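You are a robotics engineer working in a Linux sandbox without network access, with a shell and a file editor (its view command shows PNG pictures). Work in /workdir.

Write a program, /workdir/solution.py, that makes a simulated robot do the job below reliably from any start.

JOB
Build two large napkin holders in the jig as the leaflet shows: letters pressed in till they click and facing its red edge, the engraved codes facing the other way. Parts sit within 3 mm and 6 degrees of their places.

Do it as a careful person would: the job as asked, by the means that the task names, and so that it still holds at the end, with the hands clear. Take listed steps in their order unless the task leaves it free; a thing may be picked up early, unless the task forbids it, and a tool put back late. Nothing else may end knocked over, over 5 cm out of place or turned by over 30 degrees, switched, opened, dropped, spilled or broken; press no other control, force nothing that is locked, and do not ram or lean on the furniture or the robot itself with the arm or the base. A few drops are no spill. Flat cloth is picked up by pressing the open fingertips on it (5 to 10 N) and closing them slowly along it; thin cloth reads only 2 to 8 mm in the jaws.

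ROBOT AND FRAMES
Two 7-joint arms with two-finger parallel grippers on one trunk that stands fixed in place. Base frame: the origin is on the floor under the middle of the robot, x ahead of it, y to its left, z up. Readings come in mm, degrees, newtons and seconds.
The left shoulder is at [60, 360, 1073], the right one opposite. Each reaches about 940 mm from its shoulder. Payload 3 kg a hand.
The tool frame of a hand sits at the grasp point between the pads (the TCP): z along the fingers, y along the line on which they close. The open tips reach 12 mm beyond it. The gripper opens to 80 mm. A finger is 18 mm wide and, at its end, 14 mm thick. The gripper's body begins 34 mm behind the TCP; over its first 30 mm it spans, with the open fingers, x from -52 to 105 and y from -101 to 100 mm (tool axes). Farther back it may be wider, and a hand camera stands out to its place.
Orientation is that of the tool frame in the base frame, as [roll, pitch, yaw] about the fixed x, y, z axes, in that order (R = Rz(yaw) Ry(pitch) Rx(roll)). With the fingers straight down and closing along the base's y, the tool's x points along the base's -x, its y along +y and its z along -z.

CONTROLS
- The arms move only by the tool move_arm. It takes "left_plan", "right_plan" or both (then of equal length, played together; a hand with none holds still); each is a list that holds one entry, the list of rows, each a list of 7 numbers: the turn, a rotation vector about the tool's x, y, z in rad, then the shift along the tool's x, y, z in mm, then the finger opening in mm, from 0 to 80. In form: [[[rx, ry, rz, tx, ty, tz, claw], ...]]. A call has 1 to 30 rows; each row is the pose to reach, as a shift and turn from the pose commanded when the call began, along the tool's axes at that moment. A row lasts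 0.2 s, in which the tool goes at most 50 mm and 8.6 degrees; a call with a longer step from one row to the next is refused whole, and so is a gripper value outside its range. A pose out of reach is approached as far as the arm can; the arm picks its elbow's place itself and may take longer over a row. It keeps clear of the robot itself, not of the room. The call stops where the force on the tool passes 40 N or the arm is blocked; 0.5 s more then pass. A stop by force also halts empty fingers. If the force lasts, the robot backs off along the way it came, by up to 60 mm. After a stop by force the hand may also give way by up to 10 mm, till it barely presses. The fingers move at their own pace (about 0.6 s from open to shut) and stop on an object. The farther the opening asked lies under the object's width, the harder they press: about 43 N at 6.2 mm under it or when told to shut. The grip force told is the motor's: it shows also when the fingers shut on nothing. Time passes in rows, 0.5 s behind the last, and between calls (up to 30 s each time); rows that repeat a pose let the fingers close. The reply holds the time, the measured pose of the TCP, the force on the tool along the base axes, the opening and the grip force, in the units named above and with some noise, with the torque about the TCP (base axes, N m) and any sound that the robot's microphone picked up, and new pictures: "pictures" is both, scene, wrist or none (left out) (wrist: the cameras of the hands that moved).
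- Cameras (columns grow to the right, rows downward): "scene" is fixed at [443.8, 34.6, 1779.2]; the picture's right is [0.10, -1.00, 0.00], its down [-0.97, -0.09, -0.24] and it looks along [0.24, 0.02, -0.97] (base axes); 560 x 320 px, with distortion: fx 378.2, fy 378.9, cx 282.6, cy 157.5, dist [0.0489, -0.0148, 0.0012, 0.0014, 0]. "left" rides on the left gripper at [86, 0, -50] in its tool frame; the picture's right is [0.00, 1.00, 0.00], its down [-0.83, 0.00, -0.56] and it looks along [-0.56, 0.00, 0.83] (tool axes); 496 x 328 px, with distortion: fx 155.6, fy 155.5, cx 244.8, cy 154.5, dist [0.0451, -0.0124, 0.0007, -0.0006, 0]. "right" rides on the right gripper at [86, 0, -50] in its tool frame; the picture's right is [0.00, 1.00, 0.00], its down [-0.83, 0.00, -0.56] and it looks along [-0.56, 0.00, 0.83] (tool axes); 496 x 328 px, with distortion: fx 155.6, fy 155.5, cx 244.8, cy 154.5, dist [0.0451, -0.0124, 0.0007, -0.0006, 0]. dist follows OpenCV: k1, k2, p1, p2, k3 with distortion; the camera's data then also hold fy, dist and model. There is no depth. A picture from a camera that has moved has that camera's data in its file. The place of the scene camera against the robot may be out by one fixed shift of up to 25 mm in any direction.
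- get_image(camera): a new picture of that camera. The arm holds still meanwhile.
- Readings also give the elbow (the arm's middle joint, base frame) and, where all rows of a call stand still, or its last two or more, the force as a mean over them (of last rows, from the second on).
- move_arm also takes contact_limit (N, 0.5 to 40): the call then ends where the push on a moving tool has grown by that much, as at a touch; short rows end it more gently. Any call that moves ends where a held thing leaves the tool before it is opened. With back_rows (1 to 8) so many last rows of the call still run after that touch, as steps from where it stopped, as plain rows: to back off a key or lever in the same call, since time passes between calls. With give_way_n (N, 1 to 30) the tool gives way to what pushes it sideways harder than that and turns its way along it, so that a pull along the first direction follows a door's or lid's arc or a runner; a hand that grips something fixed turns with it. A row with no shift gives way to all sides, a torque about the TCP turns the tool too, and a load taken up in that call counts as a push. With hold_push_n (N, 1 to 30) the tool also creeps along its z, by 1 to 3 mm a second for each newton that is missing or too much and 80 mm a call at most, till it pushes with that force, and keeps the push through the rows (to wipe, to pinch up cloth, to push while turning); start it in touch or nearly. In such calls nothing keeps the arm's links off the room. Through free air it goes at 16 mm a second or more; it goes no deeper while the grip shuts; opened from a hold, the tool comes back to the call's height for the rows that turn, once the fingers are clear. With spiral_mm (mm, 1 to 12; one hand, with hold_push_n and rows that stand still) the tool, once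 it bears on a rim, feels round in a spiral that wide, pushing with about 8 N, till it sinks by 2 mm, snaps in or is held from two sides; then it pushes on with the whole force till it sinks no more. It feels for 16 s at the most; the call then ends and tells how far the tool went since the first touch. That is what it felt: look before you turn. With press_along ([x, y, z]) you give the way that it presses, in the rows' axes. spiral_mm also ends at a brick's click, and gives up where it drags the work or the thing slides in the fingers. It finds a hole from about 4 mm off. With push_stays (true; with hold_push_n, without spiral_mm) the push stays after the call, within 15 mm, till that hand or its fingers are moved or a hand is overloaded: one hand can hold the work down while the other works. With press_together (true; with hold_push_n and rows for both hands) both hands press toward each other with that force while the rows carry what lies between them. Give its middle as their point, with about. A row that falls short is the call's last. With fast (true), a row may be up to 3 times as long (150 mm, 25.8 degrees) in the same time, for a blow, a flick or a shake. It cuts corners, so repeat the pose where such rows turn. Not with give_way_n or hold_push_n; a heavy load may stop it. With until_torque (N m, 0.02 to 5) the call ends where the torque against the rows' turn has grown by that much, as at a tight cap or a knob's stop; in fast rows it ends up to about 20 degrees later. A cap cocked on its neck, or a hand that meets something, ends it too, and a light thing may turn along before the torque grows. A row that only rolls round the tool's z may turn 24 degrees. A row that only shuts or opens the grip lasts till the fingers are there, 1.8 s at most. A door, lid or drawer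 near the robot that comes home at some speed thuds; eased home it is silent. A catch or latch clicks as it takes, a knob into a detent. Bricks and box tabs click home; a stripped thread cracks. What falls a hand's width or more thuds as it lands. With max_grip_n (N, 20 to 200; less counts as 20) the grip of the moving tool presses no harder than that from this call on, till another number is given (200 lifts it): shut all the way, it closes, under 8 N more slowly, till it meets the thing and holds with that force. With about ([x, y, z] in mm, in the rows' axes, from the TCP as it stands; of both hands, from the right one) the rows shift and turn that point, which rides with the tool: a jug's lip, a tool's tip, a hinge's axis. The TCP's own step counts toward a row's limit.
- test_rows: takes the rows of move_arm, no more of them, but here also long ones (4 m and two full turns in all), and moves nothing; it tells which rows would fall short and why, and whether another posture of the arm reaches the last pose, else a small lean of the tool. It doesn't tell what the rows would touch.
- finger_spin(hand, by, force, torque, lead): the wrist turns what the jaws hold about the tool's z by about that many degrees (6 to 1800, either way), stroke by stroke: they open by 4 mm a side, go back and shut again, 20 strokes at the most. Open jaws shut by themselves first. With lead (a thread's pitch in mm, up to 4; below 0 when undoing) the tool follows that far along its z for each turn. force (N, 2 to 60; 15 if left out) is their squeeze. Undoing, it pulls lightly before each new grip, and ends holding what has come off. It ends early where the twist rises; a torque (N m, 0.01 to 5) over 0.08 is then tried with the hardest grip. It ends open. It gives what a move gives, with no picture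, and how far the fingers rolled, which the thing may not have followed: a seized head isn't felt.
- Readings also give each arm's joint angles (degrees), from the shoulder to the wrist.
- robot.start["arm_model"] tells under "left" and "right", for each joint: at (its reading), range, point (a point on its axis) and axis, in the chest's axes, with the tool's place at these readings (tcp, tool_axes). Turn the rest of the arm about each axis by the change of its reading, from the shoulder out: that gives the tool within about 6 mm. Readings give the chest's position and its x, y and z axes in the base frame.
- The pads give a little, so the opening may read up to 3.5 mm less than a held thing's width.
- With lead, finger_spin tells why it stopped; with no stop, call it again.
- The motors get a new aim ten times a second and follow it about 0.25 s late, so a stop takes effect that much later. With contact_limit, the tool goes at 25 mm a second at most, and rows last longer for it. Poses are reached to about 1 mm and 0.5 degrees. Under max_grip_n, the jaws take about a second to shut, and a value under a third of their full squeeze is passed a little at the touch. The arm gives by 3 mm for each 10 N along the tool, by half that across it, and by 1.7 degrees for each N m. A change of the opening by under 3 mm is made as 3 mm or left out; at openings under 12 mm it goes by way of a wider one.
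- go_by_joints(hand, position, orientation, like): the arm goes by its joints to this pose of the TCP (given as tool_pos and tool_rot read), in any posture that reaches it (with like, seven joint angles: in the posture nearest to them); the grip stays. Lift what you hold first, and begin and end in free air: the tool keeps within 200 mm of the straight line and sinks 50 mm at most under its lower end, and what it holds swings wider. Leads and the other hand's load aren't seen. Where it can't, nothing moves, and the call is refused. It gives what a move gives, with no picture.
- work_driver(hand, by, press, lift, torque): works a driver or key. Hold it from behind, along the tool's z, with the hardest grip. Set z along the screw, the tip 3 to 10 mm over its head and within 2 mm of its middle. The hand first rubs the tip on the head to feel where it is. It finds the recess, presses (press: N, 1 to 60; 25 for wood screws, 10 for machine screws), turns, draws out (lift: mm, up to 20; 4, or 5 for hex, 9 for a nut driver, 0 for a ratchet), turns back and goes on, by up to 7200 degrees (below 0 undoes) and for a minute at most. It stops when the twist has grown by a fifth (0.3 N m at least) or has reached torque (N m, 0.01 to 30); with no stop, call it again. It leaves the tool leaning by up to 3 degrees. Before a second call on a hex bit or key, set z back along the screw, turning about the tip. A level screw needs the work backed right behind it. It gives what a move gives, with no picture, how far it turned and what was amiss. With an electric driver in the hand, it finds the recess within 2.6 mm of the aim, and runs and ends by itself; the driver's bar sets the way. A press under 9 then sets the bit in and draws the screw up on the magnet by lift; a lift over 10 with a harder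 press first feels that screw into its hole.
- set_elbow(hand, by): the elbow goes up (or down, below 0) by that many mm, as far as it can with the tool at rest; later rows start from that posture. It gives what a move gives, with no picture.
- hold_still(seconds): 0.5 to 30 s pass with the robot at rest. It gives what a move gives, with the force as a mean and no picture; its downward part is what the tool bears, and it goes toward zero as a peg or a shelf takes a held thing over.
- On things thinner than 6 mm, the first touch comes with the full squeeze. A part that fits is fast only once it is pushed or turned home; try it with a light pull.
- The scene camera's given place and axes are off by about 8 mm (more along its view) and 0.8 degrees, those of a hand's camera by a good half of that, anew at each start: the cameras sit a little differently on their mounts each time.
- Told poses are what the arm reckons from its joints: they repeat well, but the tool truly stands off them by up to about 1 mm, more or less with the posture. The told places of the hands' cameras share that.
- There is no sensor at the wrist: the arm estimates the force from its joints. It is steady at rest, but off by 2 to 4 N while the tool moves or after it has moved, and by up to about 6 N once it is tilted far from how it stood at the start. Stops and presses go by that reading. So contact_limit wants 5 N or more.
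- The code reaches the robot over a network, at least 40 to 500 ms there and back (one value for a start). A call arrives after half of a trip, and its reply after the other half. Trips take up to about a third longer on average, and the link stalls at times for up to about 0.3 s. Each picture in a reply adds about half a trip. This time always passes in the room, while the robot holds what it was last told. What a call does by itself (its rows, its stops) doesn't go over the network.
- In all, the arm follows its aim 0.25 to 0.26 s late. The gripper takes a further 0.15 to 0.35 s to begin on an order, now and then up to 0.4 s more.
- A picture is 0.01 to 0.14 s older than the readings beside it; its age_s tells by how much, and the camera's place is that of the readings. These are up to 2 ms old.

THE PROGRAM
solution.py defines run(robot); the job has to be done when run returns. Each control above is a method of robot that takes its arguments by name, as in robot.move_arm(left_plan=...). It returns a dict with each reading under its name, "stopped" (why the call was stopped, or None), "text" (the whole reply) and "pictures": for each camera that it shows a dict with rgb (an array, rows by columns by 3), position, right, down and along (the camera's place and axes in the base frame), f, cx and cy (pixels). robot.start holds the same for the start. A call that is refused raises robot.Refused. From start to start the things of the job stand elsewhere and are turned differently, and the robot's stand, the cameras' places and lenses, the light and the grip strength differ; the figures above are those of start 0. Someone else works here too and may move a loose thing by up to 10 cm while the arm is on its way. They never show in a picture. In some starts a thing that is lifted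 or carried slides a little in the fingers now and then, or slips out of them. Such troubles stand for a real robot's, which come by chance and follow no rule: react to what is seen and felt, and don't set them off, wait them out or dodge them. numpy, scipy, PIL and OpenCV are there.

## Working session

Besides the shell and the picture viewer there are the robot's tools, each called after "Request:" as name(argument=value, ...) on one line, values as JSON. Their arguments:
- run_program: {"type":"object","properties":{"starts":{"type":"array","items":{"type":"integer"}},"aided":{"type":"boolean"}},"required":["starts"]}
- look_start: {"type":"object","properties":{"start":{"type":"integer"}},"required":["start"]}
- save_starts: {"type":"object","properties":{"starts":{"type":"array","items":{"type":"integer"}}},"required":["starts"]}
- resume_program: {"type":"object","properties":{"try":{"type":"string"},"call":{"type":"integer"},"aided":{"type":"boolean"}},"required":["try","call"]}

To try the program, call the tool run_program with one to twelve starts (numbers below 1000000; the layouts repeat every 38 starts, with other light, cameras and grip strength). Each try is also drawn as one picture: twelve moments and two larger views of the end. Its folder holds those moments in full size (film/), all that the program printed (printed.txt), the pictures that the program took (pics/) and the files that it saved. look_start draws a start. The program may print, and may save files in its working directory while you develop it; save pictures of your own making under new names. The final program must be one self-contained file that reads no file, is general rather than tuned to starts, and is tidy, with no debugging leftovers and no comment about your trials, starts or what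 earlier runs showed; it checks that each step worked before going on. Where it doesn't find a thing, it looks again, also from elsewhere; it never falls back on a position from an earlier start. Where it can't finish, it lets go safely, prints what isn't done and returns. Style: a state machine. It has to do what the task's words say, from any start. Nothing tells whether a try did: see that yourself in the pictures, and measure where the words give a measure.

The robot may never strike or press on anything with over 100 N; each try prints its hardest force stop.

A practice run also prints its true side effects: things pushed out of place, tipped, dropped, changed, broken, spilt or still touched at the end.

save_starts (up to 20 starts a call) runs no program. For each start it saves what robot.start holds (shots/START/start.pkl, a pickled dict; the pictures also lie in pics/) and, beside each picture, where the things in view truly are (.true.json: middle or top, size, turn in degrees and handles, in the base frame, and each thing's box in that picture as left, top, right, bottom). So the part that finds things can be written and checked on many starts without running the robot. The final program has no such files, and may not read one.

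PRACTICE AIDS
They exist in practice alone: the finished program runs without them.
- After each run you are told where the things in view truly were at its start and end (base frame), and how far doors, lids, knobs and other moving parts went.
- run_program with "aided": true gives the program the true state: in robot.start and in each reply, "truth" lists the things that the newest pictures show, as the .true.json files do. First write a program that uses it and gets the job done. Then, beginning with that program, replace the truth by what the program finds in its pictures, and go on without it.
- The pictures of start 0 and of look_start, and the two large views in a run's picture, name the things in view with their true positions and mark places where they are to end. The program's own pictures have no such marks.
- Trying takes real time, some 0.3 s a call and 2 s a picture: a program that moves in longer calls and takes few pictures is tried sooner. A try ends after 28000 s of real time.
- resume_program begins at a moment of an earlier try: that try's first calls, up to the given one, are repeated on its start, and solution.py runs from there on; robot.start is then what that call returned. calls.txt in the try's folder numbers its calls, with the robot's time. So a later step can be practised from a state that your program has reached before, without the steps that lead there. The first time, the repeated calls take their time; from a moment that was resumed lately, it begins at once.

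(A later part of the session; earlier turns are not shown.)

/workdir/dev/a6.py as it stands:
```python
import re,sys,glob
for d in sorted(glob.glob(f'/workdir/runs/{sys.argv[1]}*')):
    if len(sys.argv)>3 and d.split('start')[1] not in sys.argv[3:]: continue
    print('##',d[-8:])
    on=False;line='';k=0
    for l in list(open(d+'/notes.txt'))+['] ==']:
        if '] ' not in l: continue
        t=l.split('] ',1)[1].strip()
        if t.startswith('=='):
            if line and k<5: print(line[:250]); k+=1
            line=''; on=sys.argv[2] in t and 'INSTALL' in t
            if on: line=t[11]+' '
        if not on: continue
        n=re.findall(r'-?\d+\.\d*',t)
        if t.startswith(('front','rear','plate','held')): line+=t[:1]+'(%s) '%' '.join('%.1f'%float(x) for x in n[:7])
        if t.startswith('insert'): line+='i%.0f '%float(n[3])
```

```bash
cd /workdir; ls dev; cat dev/dbg.py dev/mk.sh dev/lib.py dev/rs.py dev/n.sh dev/sum1.py dev/collect.py dev/ed.py
```

```text
a1.py
a2.py
a3.py
a4.py
a5.py
a6.py
a7.py
all.py
ba.py
base.py
c0.py
c1.py
cam.py
chars_mean.pkl
clear.py
collect.py
d36.py
dbg.py
e1.py
e10.py
e11.py
e2.py
e20.py
e3.py
e4.py
e5.py
e6.py
e7.py
e8.py
e9.py
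ed.py
f1.py
f2.py
h1.py
h2.py
ik.py
kin.py
lib.py
log36.pkl
mk.sh
n.sh
p1.py
p2.py
p3.py
p4.py
plate_mean.npy
q1.py
q2.py
q3.py
q4.py
q5.py
q6.py
q7.py
reach.py
rs.py
s.py
s36.py
scan.py
shapes.py
sheet.py
soft.py
st.py
sum1.py
sum2.py
sum3.py
sum4.py
t1.py
t2.py
t3.py
trace.py
v1.py
v2.py
x1.py
x2.py
x3.py
x36.npy
x4.py
x5.py
x6.py
x7.py


# ---- debug
import pickle, base64, io, time
np.set_printoptions(precision=2,suppress=True,linewidth=200)
_print=print
def print(*a):
    if not str(a[0]).endswith('XX') and ('):' not in str(a[0]) or globals().get('LOUD')): _print(*a)
def desc(p): return np.r_[p[:3,3],Rotation.from_matrix(p[:3,:3]).as_euler('xyz',degrees=True)]
def extra(text):
    return ' | '.join(l for l in text.split('\n') if l.strip() and not any(l.startswith(k) for k in ('stops so far','time_s','left_','right_','chest','left joints','right joints')))
LOG=[]; CHECK={}; CALLS=[0]; OUT=[]; HOOK={}
def note(*a): OUT.append(f'[{CALLS[0]},{len(LOG)-1}] '+' '.join('%.2f'%x if isinstance(x,float) else str(x) for x in a))
class Counting:
    def __init__(s,r): s.r=r; s.start=r.start; s.Refused=r.Refused; s.t=r.start['time_s']; s.dt=0
    def __getattr__(s,n):
        def call(**k):
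            reply=getattr(s.r,n)(**k); CALLS[0]+=1; s.last=reply
            if 'time_s' in reply and n!='get_image': s.dt=reply['time_s']-s.t; s.t=reply['time_s']; s.gf={h:reply[h+'_gripper_force'] for h in ('left','right')}
            t=extra(reply.get('text',''))
            if n not in('get_image','test_rows') and t and 'changed by as much' not in t and t!='heard: snap': note('  !',n,t[:200])
            return reply
        return call
_look=Arm.look
def look(self):
    v=_look(self); reply=self.robot.last
    LOG.append(dict(side=self.side,cam=dict(reply['pictures'][self.side]),pose=self.pose,w=self.opening,mount=self.mount,told=v.told,truth=reply.get('truth'),call=CALLS[0],q=self.joints))
    v.idx=len(LOG)-1; v.truth=reply.get('truth') or []
    return v
Arm.look=look
def truths(a,names=('digit','letter')):
    if not globals().get('TRUTHS'): return []
    return [(t['name'][-5:],t['centre'],t['yaw'],t['tilt']) for t in a.look().truth if any(n in t['name'] for n in names) and t['centre'][2]>765]
_move=Arm.move
def move(self,*t,**k):
    try: return _move(self,*t,**k)
    except Failed:
        note('MOVE FAILED target',desc(t[-1]),'at',desc(self.pose),'q',self.joints); raise
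Arm.move=move
def freeze(job):
    """The job's state as plain data, with references to its objects, shapes and enums by name."""
    objs=[job,*job.arms,*job.kits,*job.parts]; G={id(v):k for k,v in globals().items() if isinstance(v,Shape)}
    def enc(v):
        for i,o in enumerate(objs):
            if v is o: return ('@obj',i)
        if id(v) in G: return ('@glob',G[id(v)])
        if isinstance(v,Enum): return ('@enum',v.name)
        if isinstance(v,Glyph): return ('@glyph',GLYPHS.index(v))
        if isinstance(v,(list,tuple)): return [enc(x) for x in v]
        return v
    return [(type(o).__name__,{k:enc(v) for k,v in vars(o).items() if k not in('robot','rescue','pictures')}) for o in objs]
def thaw(data,robot):
    objs=[object.__new__(globals()[n]) for n,_ in data]
    def dec(v):
        if isinstance(v,list): return [dec(x) for x in v]
        if isinstance(v,tuple): return {'@obj':lambda i:objs[i],'@glob':lambda k:globals()[k],'@enum':lambda k:Status[k],'@glyph':lambda i:GLYPHS[i]}[v[0]](v[1])
        return v
    for o,(n,d) in zip(objs,data):
        vars(o).update({k:dec(v) for k,v in d.items()})
        if n in('Job','Arm'): o.robot=robot
    return objs[0]
class Stop(Exception): pass
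def checkpoint(job,state):
    name=state.name+(':'+job.part.name.replace(' ','_') if job.part and state.name not in('CHOOSE','INSPECT','FINISH') else '')
    if state.name!='CHOOSE':
        while name in CHECK: name+='+'
        CHECK[name]=(CALLS[0],state.name,freeze(job))
        note('==',name,'%.0f'%job.robot.t)
        if name==globals().get('TO'): raise Stop
        if 'check' in HOOK: HOOK['check'](job,state)
def main(robot):
    if 'STATE' in globals():
        CALLS[0],state,data=pickle.loads(base64.b64decode(STATE)); job=thaw(data,robot)
        if state=='RESTOCK': job.rescue=Rescue(job.part,job.kits,job.parts)
        job.run(State[state])
    else: Job(robot).run()
def run(robot):
    try: main(Counting(robot))
    except Stop: print('stopped')
    finally:
        pickle.dump(LOG,open('log.pkl','wb')); pickle.dump(CHECK,open('check.pkl','wb')); open('notes.txt','w').write('\n'.join(OUT)+'\n')
#!/bin/bash
# mk.sh [files] : solution.py from src + debug + files
cd /workdir; cat src/[1-9]_*.py dev/dbg.py "$@" > solution.py; python3 -m py_compile solution.py && echo ok
import glob,pickle,json,sys
from PIL import Image, ImageDraw
exec(''.join(open(f).read() for f in sorted(glob.glob('/workdir/src/[1-9]_*.py'))+['/workdir/dev/dbg.py']))
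np.set_printoptions(precision=2,suppress=True,linewidth=170)
def overlay(view,items,s=3,box_=None,gain=1.3):
    im=Image.fromarray(np.clip(view.rgb*255*gain*(0.75+.25*view.free[...,None]),0,255).astype(np.uint8)); im=im.resize((im.width*s,im.height*s),Image.BICUBIC); d=ImageDraw.Draw(im); allp=[]
    for shape,pose in items:
        for p in view.project(apply(pose,np.vstack([shape.points,shape.holes]))):
            x,y=(p+.5)*s; d.ellipse([x-1,y-1,x+.5,y+.5],fill=(0,255,255))
            if p[0]>-500: allp.append((x,y))
    if box_ is True and allp:
        a=np.array(allp); lo=np.maximum(a.min(0)-20*s,0); hi=np.minimum(a.max(0)+20*s,im.size); im=im.crop((*lo.astype(int),*hi.astype(int)))
    return np.array(im)
def show(rows,f='/workdir/v/a.png'):
    R=[]
    for r in rows:
        H=max(i.shape[0] for i in r); R.append(np.hstack([np.pad(i,((0,H-i.shape[0]),(0,2),(0,0))) for i in r]))
    W=max(i.shape[1] for i in R); Image.fromarray(np.vstack([np.pad(i,((0,2),(0,W-i.shape[1]),(0,0))) for i in R])).save(f)
def desc(p): return np.r_[p[:3,3],Rotation.from_matrix(p[:3,:3]).as_euler('xyz',degrees=True)]
def loadlog(run):
    d=sorted(glob.glob(f'/workdir/runs/{run}*'))[0]; return pickle.load(open(d+'/log.pkl','rb'))
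def mkview(l,mount=None): return View(l['cam'],l.get('told',camera_pose(l['cam'])),l['mount'] if mount is None else mount,l['pose'],l['w'])
def flat(view,plane,half,s,gain=1.4,step=10,pts=None):
    im,_=view.flatten(view.rgb,plane,half,s); im=Image.fromarray(np.clip(im*255*gain,0,255).astype(np.uint8)); d=ImageDraw.Draw(im); cx,cy=im.width//2,im.height//2
    if step:
        for u in range(-int(half[0])//step*step,int(half[0])+1,step):
            for v in range(-int(half[1])//step*step,int(half[1])+1,step):
                r=1.5 if u==0 or v==0 else .6; d.ellipse([cx+u*s-r,cy-v*s-r,cx+u*s+r,cy-v*s+r],fill=(0,255,255))
            if u%(2*step)==0: d.text((cx+u*s,2),str(u),fill=(255,255,0))
        for v in range(-int(half[1])//step*step,int(half[1])+1,step):
            if v%(2*step)==0: d.text((2,cy-v*s),str(v),fill=(255,255,0))
    if pts is not None:
        for p in pts: d.ellipse([cx+p[0]*s-.8,cy-p[1]*s-.8,cx+p[0]*s+.8,cy-p[1]*s+.8],fill=(255,0,255))
    return np.array(im)
def loadjob(run,name):
    d=sorted(glob.glob(f'/workdir/runs/{run}*'))[0]; return thaw(pickle.load(open(d+'/check.pkl','rb'))[name][2],None)
import sys,glob,pickle,base64
d=sorted(glob.glob(f'/workdir/runs/{sys.argv[1]}*'))[0]; C=pickle.load(open(d+'/check.pkl','rb'))[sys.argv[2]]
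open('/workdir/dev/s.py','w').write(f'STATE={base64.b64encode(pickle.dumps(C))!r}\nFROM={sys.argv[2]!r}\nTO={(sys.argv[3:] or [None])[0]!r}\n'); print(d.split('/')[-1],C[0])
#!/bin/bash
# n.sh RUN [exclude regex] [include regex]
for d in /workdir/runs/$1*; do echo "## $(basename $d)"; grep -vE "^\S+ (${2:-XXX})" $d/notes.txt | grep -E "${3:-.}" | sed -E 's/^\[[0-9]+,([-0-9]+)\]/\1/; s/\[ +/[/g; s/ +\]/]/g; s/\.0([],])/\1/g; s/,//g; s/'"'"'//g' | tr -s ' ' | cut -c1-${W:-200}; done
import sys,glob,re
ALL=len(sys.argv)>2
for d in sorted(glob.glob(f'/workdir/runs/{sys.argv[1]}*')):
    print('##',d[-12:],end=' '); line=''; odd=False; last=''
    def flush():
        if odd or (ALL and '|' in line): print('\n  '+line[:330],end='')
    for l in open(d+'/notes.txt'):
        m=re.match(r'\[(\d+),(-?\d+)\] (.*)',l)
        if not m: continue
        t=m[3]
        if t.startswith('=='):
            n=t.split()[1]; last=t.split()[-1]
            if not n.startswith(('TAKE','INSTALL','RESTOCK','RECOVER')): flush(); line=n.replace('FIND:','')+':'; odd=False
        elif t.startswith('before'): a=t.split(); odd|='|' in line; line+=' |%s(%.1f,%.1f)'%(m[2],float(a[1]),float(a[2]))
        elif t.startswith('hang'): a=t.split(); line+=' %.0fN %.1f/%.1f'%(float(a[3]),float(a[5]),float(a[7]))
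        elif t.startswith('push'): line+=' P'+t.split(' w ')[0].split()[-1]+('c' if 'click' in t else '-'); odd|='click' not in t
        elif t.startswith('insert'): line+=' i'; odd|=line.endswith('i i i i')
        elif t.startswith('down'): line+=' d'; odd|=line.endswith('d d d')
        elif t.startswith('MOVE FAILED'): pass
        elif t.startswith('FAILED'): line+=' <%s %s>'%(m[2],t.split()[1][:4]+' '+re.sub(r'^.*?(it |its |the (left|right) (arm|hand|wrist)|there )',r'\1',t)[:48]); odd=True
        elif t.startswith('GATHER'): line+=' G'+re.sub(r'[ .]+',' ',t[t.find('lost'):]); odd=True
        elif t.strip().startswith('!'): line+=' !'+(re.search(r'at \d+ N',t)[0][3:] if 'its limit' in t else 'reach:'+re.search(r'\(row \d+: (.{0,25})',t)[1] if 'out of reach' in t else 'lost' if 'left the tool' in t else t.strip()[2:40]); odd=True
        elif t.startswith(('refused','off')): line+=' '+t[:3]; odd=True
        elif t.startswith('examine'): line+=' X'+t.split()[-1]
        elif t.startswith('laid'): line+=' L'+t.split()[1]
    flush(); print('\n  end',last,'s')

TNAME={'foot':'foot','drilled':'drilled','engraved':'engraved','8':'eight','5':'five','K':'letter k','N':'letter n'}
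def tname(part): return next(v for k,v in TNAME.items() if k in part.name.split())
SETS=[]
def gather(job,part):
    """overview and close views of a dropped part, found by the truth"""
    r=Rescue(part,job.kits,job.parts); job.park(); kit=min(job.kits,key=lambda k:np.linalg.norm(k.pocket[:3,3]-part.pose[:3,3]))
    over=[v for w in (-170,30) for v in r.look_at(kit.place(180,w,0)[:3,3],260,1)]
    T=[t for v in over for t in v.truth if tname(part) in t['name']]
    known=np.array([p.pose[:3,3] for p in job.parts if p is not part and tname(p)==tname(part) and p.status is not Status.ASTRAY])
    T=[t for t in T if not len(known) or np.linalg.norm(known-t['centre'],axis=1).min()>14]
    if not T: note('GATHER none',part.name); return
    t=min(T,key=lambda t:np.linalg.norm(part.pose[:3,3]-t['centre']))
    note('GATHER',part.name,'lost',apply(inv(kit.jig),part.pose[:3,3]).round(),'lies',apply(inv(kit.jig),t['centre']).round(),t['yaw'],t['tilt'])
    close=r.look_at(np.array(t['centre'],float),105 if isinstance(part,Character) else 190,4) if t['centre'][2]>700 else []
    SETS.append(dict(job=freeze(job),part=job.parts.index(part),truth=t,over=[v.idx for v in over],close=[v.idx for v in close]))
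    pickle.dump(SETS,open('sets.pkl','wb'))
    part.pose=shift(*t['centre']); job.park()
_search=Job.search
def search(self):
    if self.part.failures==0: return _search(self)
    gather(self,self.part); self.part.status=Status.LEFT
    return State.CHOOSE
Job.search=search
def sub(f,a,b):
    f='/workdir/src/'+[x for x in __import__('os').listdir('/workdir/src') if x.startswith(str(f))][0] if isinstance(f,int) else f
    s=open(f).read(); assert s.count(a)==1,(f,a[:60],s.count(a)); open(f,'w').write(s.replace(a,b))
def between(f,a,z,b):
    """replace from a up to (not including) z"""
    f='/workdir/src/'+[x for x in __import__('os').listdir('/workdir/src') if x.startswith(str(f))][0]
    s=open(f).read(); assert s.count(a)==1,(f,a[:60],s.count(a)); i=s.index(a); j=s.index(z,i+len(a)) if z else len(s); open(f,'w').write(s[:i]+b+s[j:])
```

```bash
cd /workdir; ls runs | tail -16; W=220 dev/n.sh 070 'XXX' 'jig|mount|pocket|touch' | awk '/^##/{n=0} {if(n++<8) print}' | cut -c1-170
```

```text
069_start7
070_start1
070_start10
070_start11
070_start12
070_start13
070_start17
070_start19
070_start26
070_start3
070_start4
070_start5
070_start8
071_start17
071_start5
071_start9
## 070_start1
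0 jig 0.95 0.99
11 touch -0.05 [-2. 1.4 7.]
11 mount [0.15 -0.4 -0.18 -4.96 -2.33 4.53] 0.10 22
13 pocket [755.25 99.8 752.95 -0.18 0.01 -90.1] 0.98
24 touch -0.28 [-0.2 0.3 4.4]
24 mount [0.04 0.2 0.27 -2.47 4.33 -1.89] 0.09 22
26 pocket [755.25 -90.23 752.49 -0.12 0.2 -89.94] 0.98
## 070_start10
0 jig 0.94 1.00
11 touch 0.14 [-3.6 1.9 7.3]
11 mount [-0.58 -0.08 0.38 -2.19 -2.09 -0.94] 0.09 22
13 pocket [805.2 48.93 752.94 -0.25 0.13 -90.04] 0.99
24 touch -0.41 [0.1 -1.4 5.]
24 mount [0.05 0.02 -0.11 -0.55 -2.77 4.74] 0.10 22
26 pocket [805.17 -141.05 753.15 -0.19 0.3 -89.95] 0.96
## 070_start11
0 jig 0.93 0.98
11 touch -0.02 [-3.8 1.3 7.2]
11 mount [-0.09 -0.4 0.04 0.65 -1.06 10.02] 0.16 21
13 pocket [805. -0.34 753.47 -0.21 0.09 -90.] 0.91
24 touch -0.46 [-1.8 -0.7 5.]
24 mount [0.31 0.26 -0.22 -0.03 -2.08 10.64] 0.10 21
26 pocket [805.34 -190.31 753.41 0.06 0.44 -90.] 0.99
## 070_start12
0 jig 0.94 0.96
11 touch 0.45 [-2.7 1.2 6.4]
11 mount [-0.35 -0.07 -0.01 3.08 -2.08 -11.34] 0.08 22
13 pocket [805.22 199.73 752.48 -0.23 -0.04 -90.22] 1.00
24 touch 0.09 [-1.1 0.7 5.2]
24 mount [-0.25 -0.03 -0.25 -0.77 -2.67 -1.51] 0.10 22
26 pocket [805.02 9.65 753.02 -0.15 0.33 -90.16] 0.94
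## 070_start13
0 jig 0.96 0.99
11 touch 0.24 [-0.8 -2.1 5.2]
11 mount [-0.25 0.15 0.21 1.6 -4.74 4.21] 0.12 22
13 pocket [805.08 -0.13 753.94 -0.29 0.01 -90.02] 0.93
24 touch 0.56 [0.5 0.6 6.6]
24 mount [-0.39 0.31 -0.05 -0.6 5.15 0.88] 0.10 22
26 pocket [805.25 -190.44 753.59 -0.15 0.22 -90.08] 0.98
## 070_start17
0 jig 0.94 0.80
11 touch -0.10 [-0.3 2.3 6.2]
11 mount [0.03 -0.23 -0.18 1.42 -2.2 4.48] 0.11 22
13 pocket [855. 150.87 753.26 -0.2 -0.09 -90.16] 0.98
24 touch 0.39 [-2.1 -0.1 5.5]
24 mount [-0.01 -0.35 0.2 1.97 -2.29 2.67] 0.11 22
26 pocket [855.31 -40.02 753.79 -0.38 0.14 -89.99] 0.98
## 070_start19
0 jig 0.91 0.99
11 touch 0.05 [-1.3 1. 4.8]
11 mount [-0.37 -0.44 -0.13 -5.87 3.07 11.54] 0.10 12
13 pocket [705.57 42.97 753.7 -0.07 0.07 -89.91] 0.53
24 touch -2.18 [-0.1 0.7 2.8]
24 mount [-0.69 -0.02 -0.28 0.52 -1.47 0.04] 0.09 22
26 pocket [705.03 -148.05 752.2 -0.13 0.16 -89.71] 0.51
## 070_start26
0 jig 0.96 0.99
11 touch 0.01 [-2.3 0.9 7.]
11 mount [0.21 -0.16 -0.12 -5.06 2.99 4.08] 0.11 22
13 pocket [804.86 -0.4 753.51 -0.25 -0.12 -90.04] 0.93
24 touch 0.17 [-2.4 -2.7 5.8]
24 mount [-0.16 -0.01 0.25 2.21 -1.36 4.79] 0.11 22
26 pocket [805.24 -190.28 752.88 -0.08 0.25 -89.86] 0.93
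## 070_start3
0 jig 0.93 0.98
11 touch 0.31 [-1.3 1.2 7.1]
11 mount [-0.4 0.04 0.25 5.78 -0.25 -1.95] 0.13 22
13 pocket [805.24 149.61 752.87 -0.19 -0.06 -90.2] 0.95
24 touch 0.24 [-2.6 -0.5 5.8]
24 mount [0.19 0.13 -0.13 -3.98 -1.26 -1.69] 0.17 22
26 pocket [805.86 -41.21 753.39 -0.07 0.12 -90.01] 0.87
## 070_start4
0 jig 0.94 0.85
11 touch -0.05 [-1.1 0.5 7.6]
11 mount [-0.03 0.22 -0.1 4.6 -3.47 2.52] 0.09 22
13 pocket [855.24 100.14 753.04 -0.23 -0.06 -90.04] 0.98
24 touch 0.38 [-0.9 -0.2 6.2]
24 mount [0.06 0.47 0.06 -1.04 5.65 -2.25] 0.10 22
26 pocket [855.44 -90.67 753.69 -0.1 0.14 -90.09] 0.99
## 070_start5
0 jig 0.97 0.99
11 touch 0.40 [-2.5 2.7 7.]
11 mount [-0.03 0.26 0.18 -0.96 4.96 5.16] 0.10 22
13 pocket [705.48 199.84 753.74 -0.32 -0.13 -90.28] 0.98
24 touch 0.49 [0.8 0.7 6.5]
24 mount [-0.62 0.02 -0.08 3.79 -0.73 -6.75] 0.12 22
26 pocket [704.99 9.67 753.27 -0.08 0.1 -90.04] 0.96
## 070_start8
0 jig 0.92 0.96
11 touch -1.23 [0.7 -0.7 2.1]
11 mount [-0.56 -0.15 -0.34 -2.09 2.95 10.95] 0.11 22
13 pocket [804.97 100.92 751.91 -0.35 0.11 -90.18] 0.91
24 touch -0.05 [-2.3 -1.8 4.3]
24 mount [0.04 -0.09 -0.15 3.02 -1.77 9.87] 0.09 22
26 pocket [805.29 -90.5 753.56 -0.11 0.2 -90.09] 0.85
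```

```bash
cd /workdir; python3 dev/a6.py 070 engraved 2>&1 | cut -c1-230 | head -70; nproc
```

```text
## 0_start1
l f(-1.5 -0.1 0.6 -0.2 -1.0 0.3 0.8) r(-0.5 0.0 -0.0 0.0 -0.0 -0.2 0.6) i9 i1 r(-0.2 0.2 -0.3 0.8 -0.1 0.3 0.8) 
r f(0.3 -0.1 0.1 -0.2 0.3 -0.2 0.8) r(0.2 0.0 0.0 0.0 0.0 0.1 0.4) i1 r(-1.0 0.1 -0.3 -0.7 -0.0 -0.3 0.8) 
## _start10
l f(-1.4 0.1 -1.0 0.3 -1.1 0.1 0.9) r(0.6 0.0 -0.4 -0.0 -0.1 0.2 0.2) i-0 r(0.1 0.3 -0.1 -0.3 0.0 0.2 0.7) 
r f(0.7 -0.8 0.4 -0.2 0.1 -0.0 0.8) r(1.1 0.1 -0.0 0.0 -0.0 3.4 0.2) i10 i10 i10 i10 i12 i10 i11 i10 i11 
r f(0.2 -0.7 0.4 -0.2 -0.2 0.0 0.9) r(0.3 -0.1 -1.6 -0.0 0.2 -1.8 0.3) i11 i10 i10 i2 r(-0.5 -1.4 -0.7 -1.1 0.1 -0.1 0.8) 
## _start11
l f(-1.6 0.1 -1.9 0.1 -0.6 -0.3 0.7) r(-4.7 0.0 1.4 0.1 0.2 -0.5 0.1) i15 i14 i13 i12 i11 i11 i11 i11 i12 
l f(-0.5 0.4 -1.6 0.0 -0.6 -0.1 0.7) r(0.2 0.0 0.6 0.1 0.1 11.8 0.2) i8 i8 i10 i8 i8 i7 i7 i9 i9 i7 i9 i8 i8 i7 i6 i10 i10 i6 i7 i9 i9 
l f(0.5 -2.4 -0.2 1.1 -0.4 0.1 0.7) r(7.2 1.2 0.8 0.0 0.1 9.5 0.1) i8 i8 i9 i8 i8 i7 i7 i9 i10 i7 i9 i8 i9 i5 i3 i9 i9 i7 i10 i7 i7 
l f(0.1 0.6 -1.9 0.8 -0.4 -0.1 0.8) r(-3.7 0.1 0.1 -0.0 0.0 -2.1 0.1) i8 i8 i8 i8 i8 i8 i8 i8 i8 i8 i8 i8 i8 i8 i8 i8 i8 i8 i8 i9 i9 
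l f(0.2 0.3 -2.5 0.6 -0.4 -0.0 0.8) r(-3.2 0.2 0.1 -0.0 0.0 -1.4 0.0) i10 i10 i10 i10 i10 i10 i9 i10 i10 i9 i10 i10 i10 i10 i9 i9 i10 i10 i10 i10 i10 
## _start12
r f(0.5 -0.2 -0.5 0.4 0.3 -0.1 0.8) r(-0.8 -0.0 -1.6 0.0 0.2 0.2 0.7) i1 r(0.5 -1.4 -0.7 -1.6 0.1 -0.2 0.9) 
## _start13
l f(-1.5 0.4 -1.1 1.1 -0.6 -0.1 0.7) r(-0.4 -0.0 0.3 0.0 0.0 -0.8 0.2) i8 i0 r(0.5 0.8 0.2 0.1 -0.0 0.0 0.7) 
r f(0.0 -0.4 0.7 -0.1 0.7 -0.2 0.7) r(1.4 0.0 -1.6 -0.0 0.2 0.1 0.4) i9 i9 i9 i9 i8 i9 i9 i9 i8 
r f(0.1 -0.5 0.7 0.0 0.5 -0.2 0.7) r(1.3 -0.0 -0.3 0.0 0.0 -0.6 0.2) i9 i9 i9 i9 i9 i9 i9 i9 i8 i9 i8 i8 i8 i9 i9 i8 i9 i9 i9 i9 i9 
r f(-0.8 0.0 1.1 0.0 0.3 -0.2 0.7) r(-0.6 -0.1 -2.3 -0.1 0.3 0.1 0.4) i8 i9 i8 i8 i8 i9 i9 i8 i9 i9 i8 i8 i8 i8 i9 i8 i8 i8 i8 i8 i9 
r f(-0.9 -0.1 1.4 -0.1 0.4 -0.3 0.7) r(0.7 0.0 -0.0 0.0 -0.0 0.7 0.3) i9 i9 i9 i9 i9 i9 i9 i10 i9 i9 i8 i9 i9 i9 i9 i9 i9 i9 i9 i9 i9 
## _start17
l f(0.2 0.1 -0.9 0.3 -0.3 -0.1 0.9) r(2.3 0.0 -0.1 0.0 -0.0 1.1 0.6) i9 i9 i1 r(1.7 -1.6 0.1 -0.0 0.0 0.2 0.8) 
r f(0.6 2.0 -1.2 0.4 0.3 -0.1 0.8) r(-1.1 0.0 1.4 -0.0 -0.1 -0.9 0.3) i6 i6 i6 i6 i0 r(-0.9 2.1 0.2 0.0 -0.0 -0.1 0.8) 
## _start19
## _start26
l f(-1.3 0.5 -0.1 3.0 -0.8 0.3 0.7) r(-2.0 -0.0 -0.0 -0.0 -0.0 -0.6 0.1) i10 i10 i10 i10 i9 i10 i8 i10 i10 
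l f(-1.8 0.2 2.9 3.4 -0.7 0.6 0.7) r(-0.5 -0.0 0.6 0.0 0.1 -0.7 0.3) i11 i11 i11 i11 i10 i11 i9 i11 i10 i11 i11 i11 i2 r(-0.5 1.6 0.4 0.4 0.1 0.2 0.7) 
r f(1.3 -0.2 0.1 -0.3 0.1 -0.1 0.8) r(-2.0 -0.1 -2.2 -0.1 0.3 -1.6 0.3) i9 i0 r(-0.9 -0.1 -1.2 -1.8 0.1 -0.2 0.8) 
## 0_start3
l f(-0.4 -0.3 -1.8 0.2 -0.2 0.3 0.8) r(5.3 -0.1 2.5 0.1 0.2 0.0 0.6) i9 i9 i9 i9 i9 i9 i9 i8 i9 
l f(-0.5 -0.4 -2.1 0.4 -0.1 0.2 0.8) r(-1.8 -0.0 0.1 0.0 0.0 0.8 0.4) i9 i9 i1 r(1.3 0.1 -0.3 0.1 -0.1 0.2 0.8) 
r f(-1.2 1.0 0.9 0.7 0.7 -0.2 0.9) r(-1.4 0.0 -0.8 -0.0 0.1 -0.5 0.5) i-1 r(-1.0 0.2 0.1 0.5 -0.1 -0.1 0.8) 
## 0_start4
l f(-0.4 1.8 -1.0 0.0 -1.2 0.1 0.8) r(0.1 -0.0 -0.8 -0.0 -0.1 0.0 0.6) i-0 r(-0.1 1.6 -0.3 -0.7 -0.0 -0.1 0.8) 
r f(-0.2 0.5 0.3 -0.0 1.1 -0.3 0.8) r(-2.4 -0.1 -1.7 -0.0 0.2 0.5 0.6) i9 i9 i9 i9 i9 i8 i9 i8 i9 
r f(-0.6 0.7 0.3 0.1 1.2 -0.4 0.8) r(0.5 -0.1 -0.4 -0.0 0.0 0.5 0.5) i9 i9 i9 i9 i9 i9 i9 i9 i9 i9 i9 i8 i9 i9 i9 i9 i9 i9 i9 i8 i9 
r f(-0.9 0.6 0.1 -0.2 1.0 -0.5 0.8) r(-0.0 -0.2 -1.0 -0.0 0.1 0.2 0.4) i9 i9 i9 i9 i9 i9 i9 i9 i9 i9 i9 i8 i9 i9 i9 i9 i9 i9 i9 i9 i9 
r f(-1.3 0.7 0.3 -0.3 1.1 -0.5 0.8) r(-1.0 -0.1 -0.6 -0.0 0.1 0.2 0.5) i9 i9 i9 i9 i9 i9 i9 i9 i9 i10 i9 i9 i9 i9 i9 i9 i9 i9 i9 i8 i9 
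## 0_start5
## 0_start8
l f(0.6 1.9 -0.4 -0.1 -0.3 -0.3 0.8) r(0.5 -0.0 -0.5 -0.0 -0.1 -0.1 0.9) i-2 r(2.4 1.7 -0.1 -0.6 0.1 -0.0 0.9) 
r f(-0.5 -2.0 -0.1 0.1 -0.1 -0.2 0.9) r(-2.8 0.1 0.0 -0.0 0.0 -1.9 0.3) i12 i3 r(-2.7 -1.4 -0.1 -0.7 0.1 -0.3 0.8) 
2
```

```bash
cd /workdir; for s in 13 4 17; do W=160 dev/n.sh 070_start$s 'XXX' 'insert|engraved|rear|front' | awk '/engraved/{e=1} e' | head -30; done
```

```text
134 == FIND:left_engraved_plate 1956
136 find left engraved plate [-0.22 -1.28 0.54 -0.15 -0.02 0.26] 0.73 0
136 == TAKE:left_engraved_plate 1963
137 seize left engraved plate 5.20 5.50
137 == INSTALL:left_engraved_plate 2007
138 front [-1.46 0.38 -1.1 1.08 -0.64 -0.14] 0.72 0
138 rear [-0.44 -0.01 0.26 0.01 0.03 -0.81] 0.22
138 insert 0.00 0.00 [0.35 8.19 -0.52 0.16 0.12 0.04] [-0.7 0.7 6.3]
138 insert -1.60 0.00 [-0.57 0.35 -0.45 0.33 0.24 0.24] [-1.9 -2.4 6.4]
139 rear [0.5 0.75 0.16 0.11 -0.01 0.02] 0.74
139 == FIND:right_engraved_plate 2039
141 find right engraved plate [-1.81 0.31 0.74 -0.1 -0.23 -0.54] 0.55 0
141 == TAKE:right_engraved_plate 2065
142 seize right engraved plate 5.20 5.50
142 == INSTALL:right_engraved_plate 2117
143 front [0.01 -0.4 0.65 -0.08 0.73 -0.25] 0.68 4
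143 rear [1.38 0.03 -1.6 -0.02 0.18 0.13] 0.36
143 insert 0.00 0.00 [1.04 8.99 -0.95 0.08 -0.13 -0.44] [-1.8 -1.2 9.3]
143 insert -1.60 0.00 [-1.19 9. -0.77 0.16 -0.09 -0.34] [-1.8 1.2 9.3]
143 insert 1.60 0.00 [1.62 8.61 -0.74 0.08 -0.03 -0.34] [-2. 0.1 10.1]
143 insert 0.00 -1.30 [-0.14 8.52 0.29 0.08 -0.03 -0.24] [-2.1 0. 9.]
143 insert 0.00 1.30 [0.58 8.49 -1.88 0.08 -0.03 -0.44] [-0.7 -1.7 5.7]
143 insert -1.60 -1.30 [-2.18 8.56 0.22 0.08 -0.13 -0.04] [-0.5 1.4 7.4]
143 insert -1.60 1.30 [-1.24 8.52 -2.54 0.08 -0.13 -0.24] [-2.2 0.8 8.6]
143 insert 1.60 -1.30 [1.56 8.74 -0.24 0.08 -0.13 -0.14] [-1.5 1. 10.]
143 insert 1.60 1.30 [1.78 8.09 -2.1 0.08 -0.23 -0.44] [-1.5 -1. 6.6]
143 FAILED INSTALL right engraved plate its tabs did not find their slots
143 == RECOVER:right_engraved_plate 2199
143 == INSTALL:right_engraved_plate+ 2201
144 front [0.13 -0.47 0.73 0.03 0.47 -0.19] 0.69 4
122 == FIND:left_engraved_plate 1920
124 find left engraved plate [0.3 0.66 0.02 -0.3 0.12 -0.03] 0.70 0
124 == TAKE:left_engraved_plate 1948
125 seize left engraved plate 5.20 5.50
125 == INSTALL:left_engraved_plate 1994
126 front [-0.43 1.78 -0.98 0.04 -1.18 0.09] 0.83 2
126 rear [0.06 -0.01 -0.81 -0.02 -0.09 0.01] 0.57
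126 insert 0.00 0.00 [0.01 -0.28 5.1 6.05 0.14 0.35] [-1.5 0.9 4.8]
127 rear [-0.1 1.64 -0.3 -0.7 -0.02 -0.07] 0.85
127 == FIND:right_engraved_plate 2035
129 find right engraved plate [2.06 -0.14 1.15 -0.37 0.02 -0.16] 0.64 0
129 == TAKE:right_engraved_plate 2063
130 seize right engraved plate 5.20 5.50
130 == INSTALL:right_engraved_plate 2110
131 front [-0.25 0.45 0.35 -0.02 1.15 -0.27] 0.84 0
131 rear [-2.42 -0.11 -1.68 -0.03 0.17 0.51] 0.55
131 insert 0.00 0.00 [0.3 8.62 6.86 7.59 -0.09 -0.41] [-3.8 0.2 6.9]
131 insert -1.60 0.00 [-1.41 8.73 6.7 7.67 -0.04 -0.42] [-3.5 -0.8 8.2]
131 insert 1.60 0.00 [1.51 8.72 6.59 7.59 -0.09 -0.41] [-3.5 0.5 7.8]
131 insert 0.00 -1.30 [0.29 8.51 7.2 7.44 -0.07 -0.3] [-1.6 -2.1 6.4]
131 insert 0.00 1.30 [0.63 8.61 6.22 8.01 0.03 -0.25] [-3.6 -1.1 8.1]
131 insert -1.60 -1.30 [-1.15 8.01 7.32 7.22 -0.1 0.03] [-3.3 -0.1 7.1]
131 insert -1.60 1.30 [-1.57 8.51 6.28 8.01 0.03 -0.25] [-2.9 -1.3 6.8]
131 insert 1.60 -1.30 [1.1 8.37 7.81 7.11 -0.05 -0.27] [-3. -0.1 7.5]
131 insert 1.60 1.30 [2.08 8.64 5.67 7.61 0.01 -0.21] [-3.7 -0.4 6.7]
131 FAILED INSTALL right engraved plate its tabs did not find their slots
131 == RECOVER:right_engraved_plate 2204
131 == INSTALL:right_engraved_plate+ 2207
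132 front [-0.58 0.71 0.32 0.13 1.18 -0.39] 0.85 0
132 rear [0.54 -0.07 -0.4 -0.01 0.04 0.46] 0.48
110 == FIND:left_engraved_plate 1508
112 find left engraved plate [-1.74 0.34 -0.26 0.07 0.01 0.08] 0.69 0
112 == TAKE:left_engraved_plate 1532
113 seize left engraved plate 5.20 5.50
113 == INSTALL:left_engraved_plate 1573
114 front [0.18 0.08 -0.9 0.31 -0.29 -0.09] 0.88 0
114 rear [2.28 0.04 -0.1 0. -0.01 1.14] 0.56
114 insert 0.00 0.00 [-1.46 8.82 3.99 5.21 -0.06 0.62] [-1.5 4.1 4.5]
114 insert -1.60 0.00 [-2.16 8.81 4.71 5.12 -0.12 0.61] [0.9 2.5 4.5]
114 insert 1.60 0.00 [1.34 0.51 4.41 5.12 -0.02 0.61] [0.2 5. 5.2]
115 rear [1.69 -1.6 0.09 -0.02 0.03 0.16] 0.83
115 == FIND:right_engraved_plate 1608
117 find right engraved plate [2.28 -0.76 0.22 0.18 0.04 0.18] 0.60 0
117 == TAKE:right_engraved_plate 1632
118 seize right engraved plate 5.20 5.50
118 == INSTALL:right_engraved_plate 1674
119 front [0.59 1.98 -1.17 0.4 0.34 -0.14] 0.85 0
119 rear [-1.12 0.01 1.37 -0.01 -0.14 -0.92] 0.35
119 insert 0.00 0.00 [0.17 5.99 6.72 7.69 -0.03 -0.16] [1.7 -1.7 4.]
119 insert -1.60 0.00 [-1.33 5.99 6.72 7.69 -0.03 -0.16] [0.4 -1.2 4.6]
119 insert 1.60 0.00 [1.08 6.07 7.02 7.68 -0.03 -0.26] [1.4 0.3 5.3]
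119 insert 0.00 -1.30 [0.23 6.42 7.95 7.65 -0.03 -0.56] [0.6 -0.8 3.8]
119 insert 0.00 1.30 [0.14 0.34 5.77 8.18 -0.06 -0.31] [0.3 0.1 4.]
120 rear [-0.92 2.1 0.25 0.04 -0.01 -0.09] 0.75
121 front [1.04 0.49 -0.44 0.36 -0.23 0.08] 0.86 0
121 rear [1.63 -1.87 -0.4 -0.51 -0.05 0.16] 0.83
122 front [0.39 2.18 3.11 3.41 -0.25 -0.26] 0.85 0
122 rear [-0.79 0.24 -1.06 -2.4 0.13 -0.18] 0.88
123 front [0.3 2.37 1.12 2.18 -0.25 -0.38] 0.85 0
123 rear [-0.71 1.23 -0.44 -1.28 0.02 -0.09] 0.77
```

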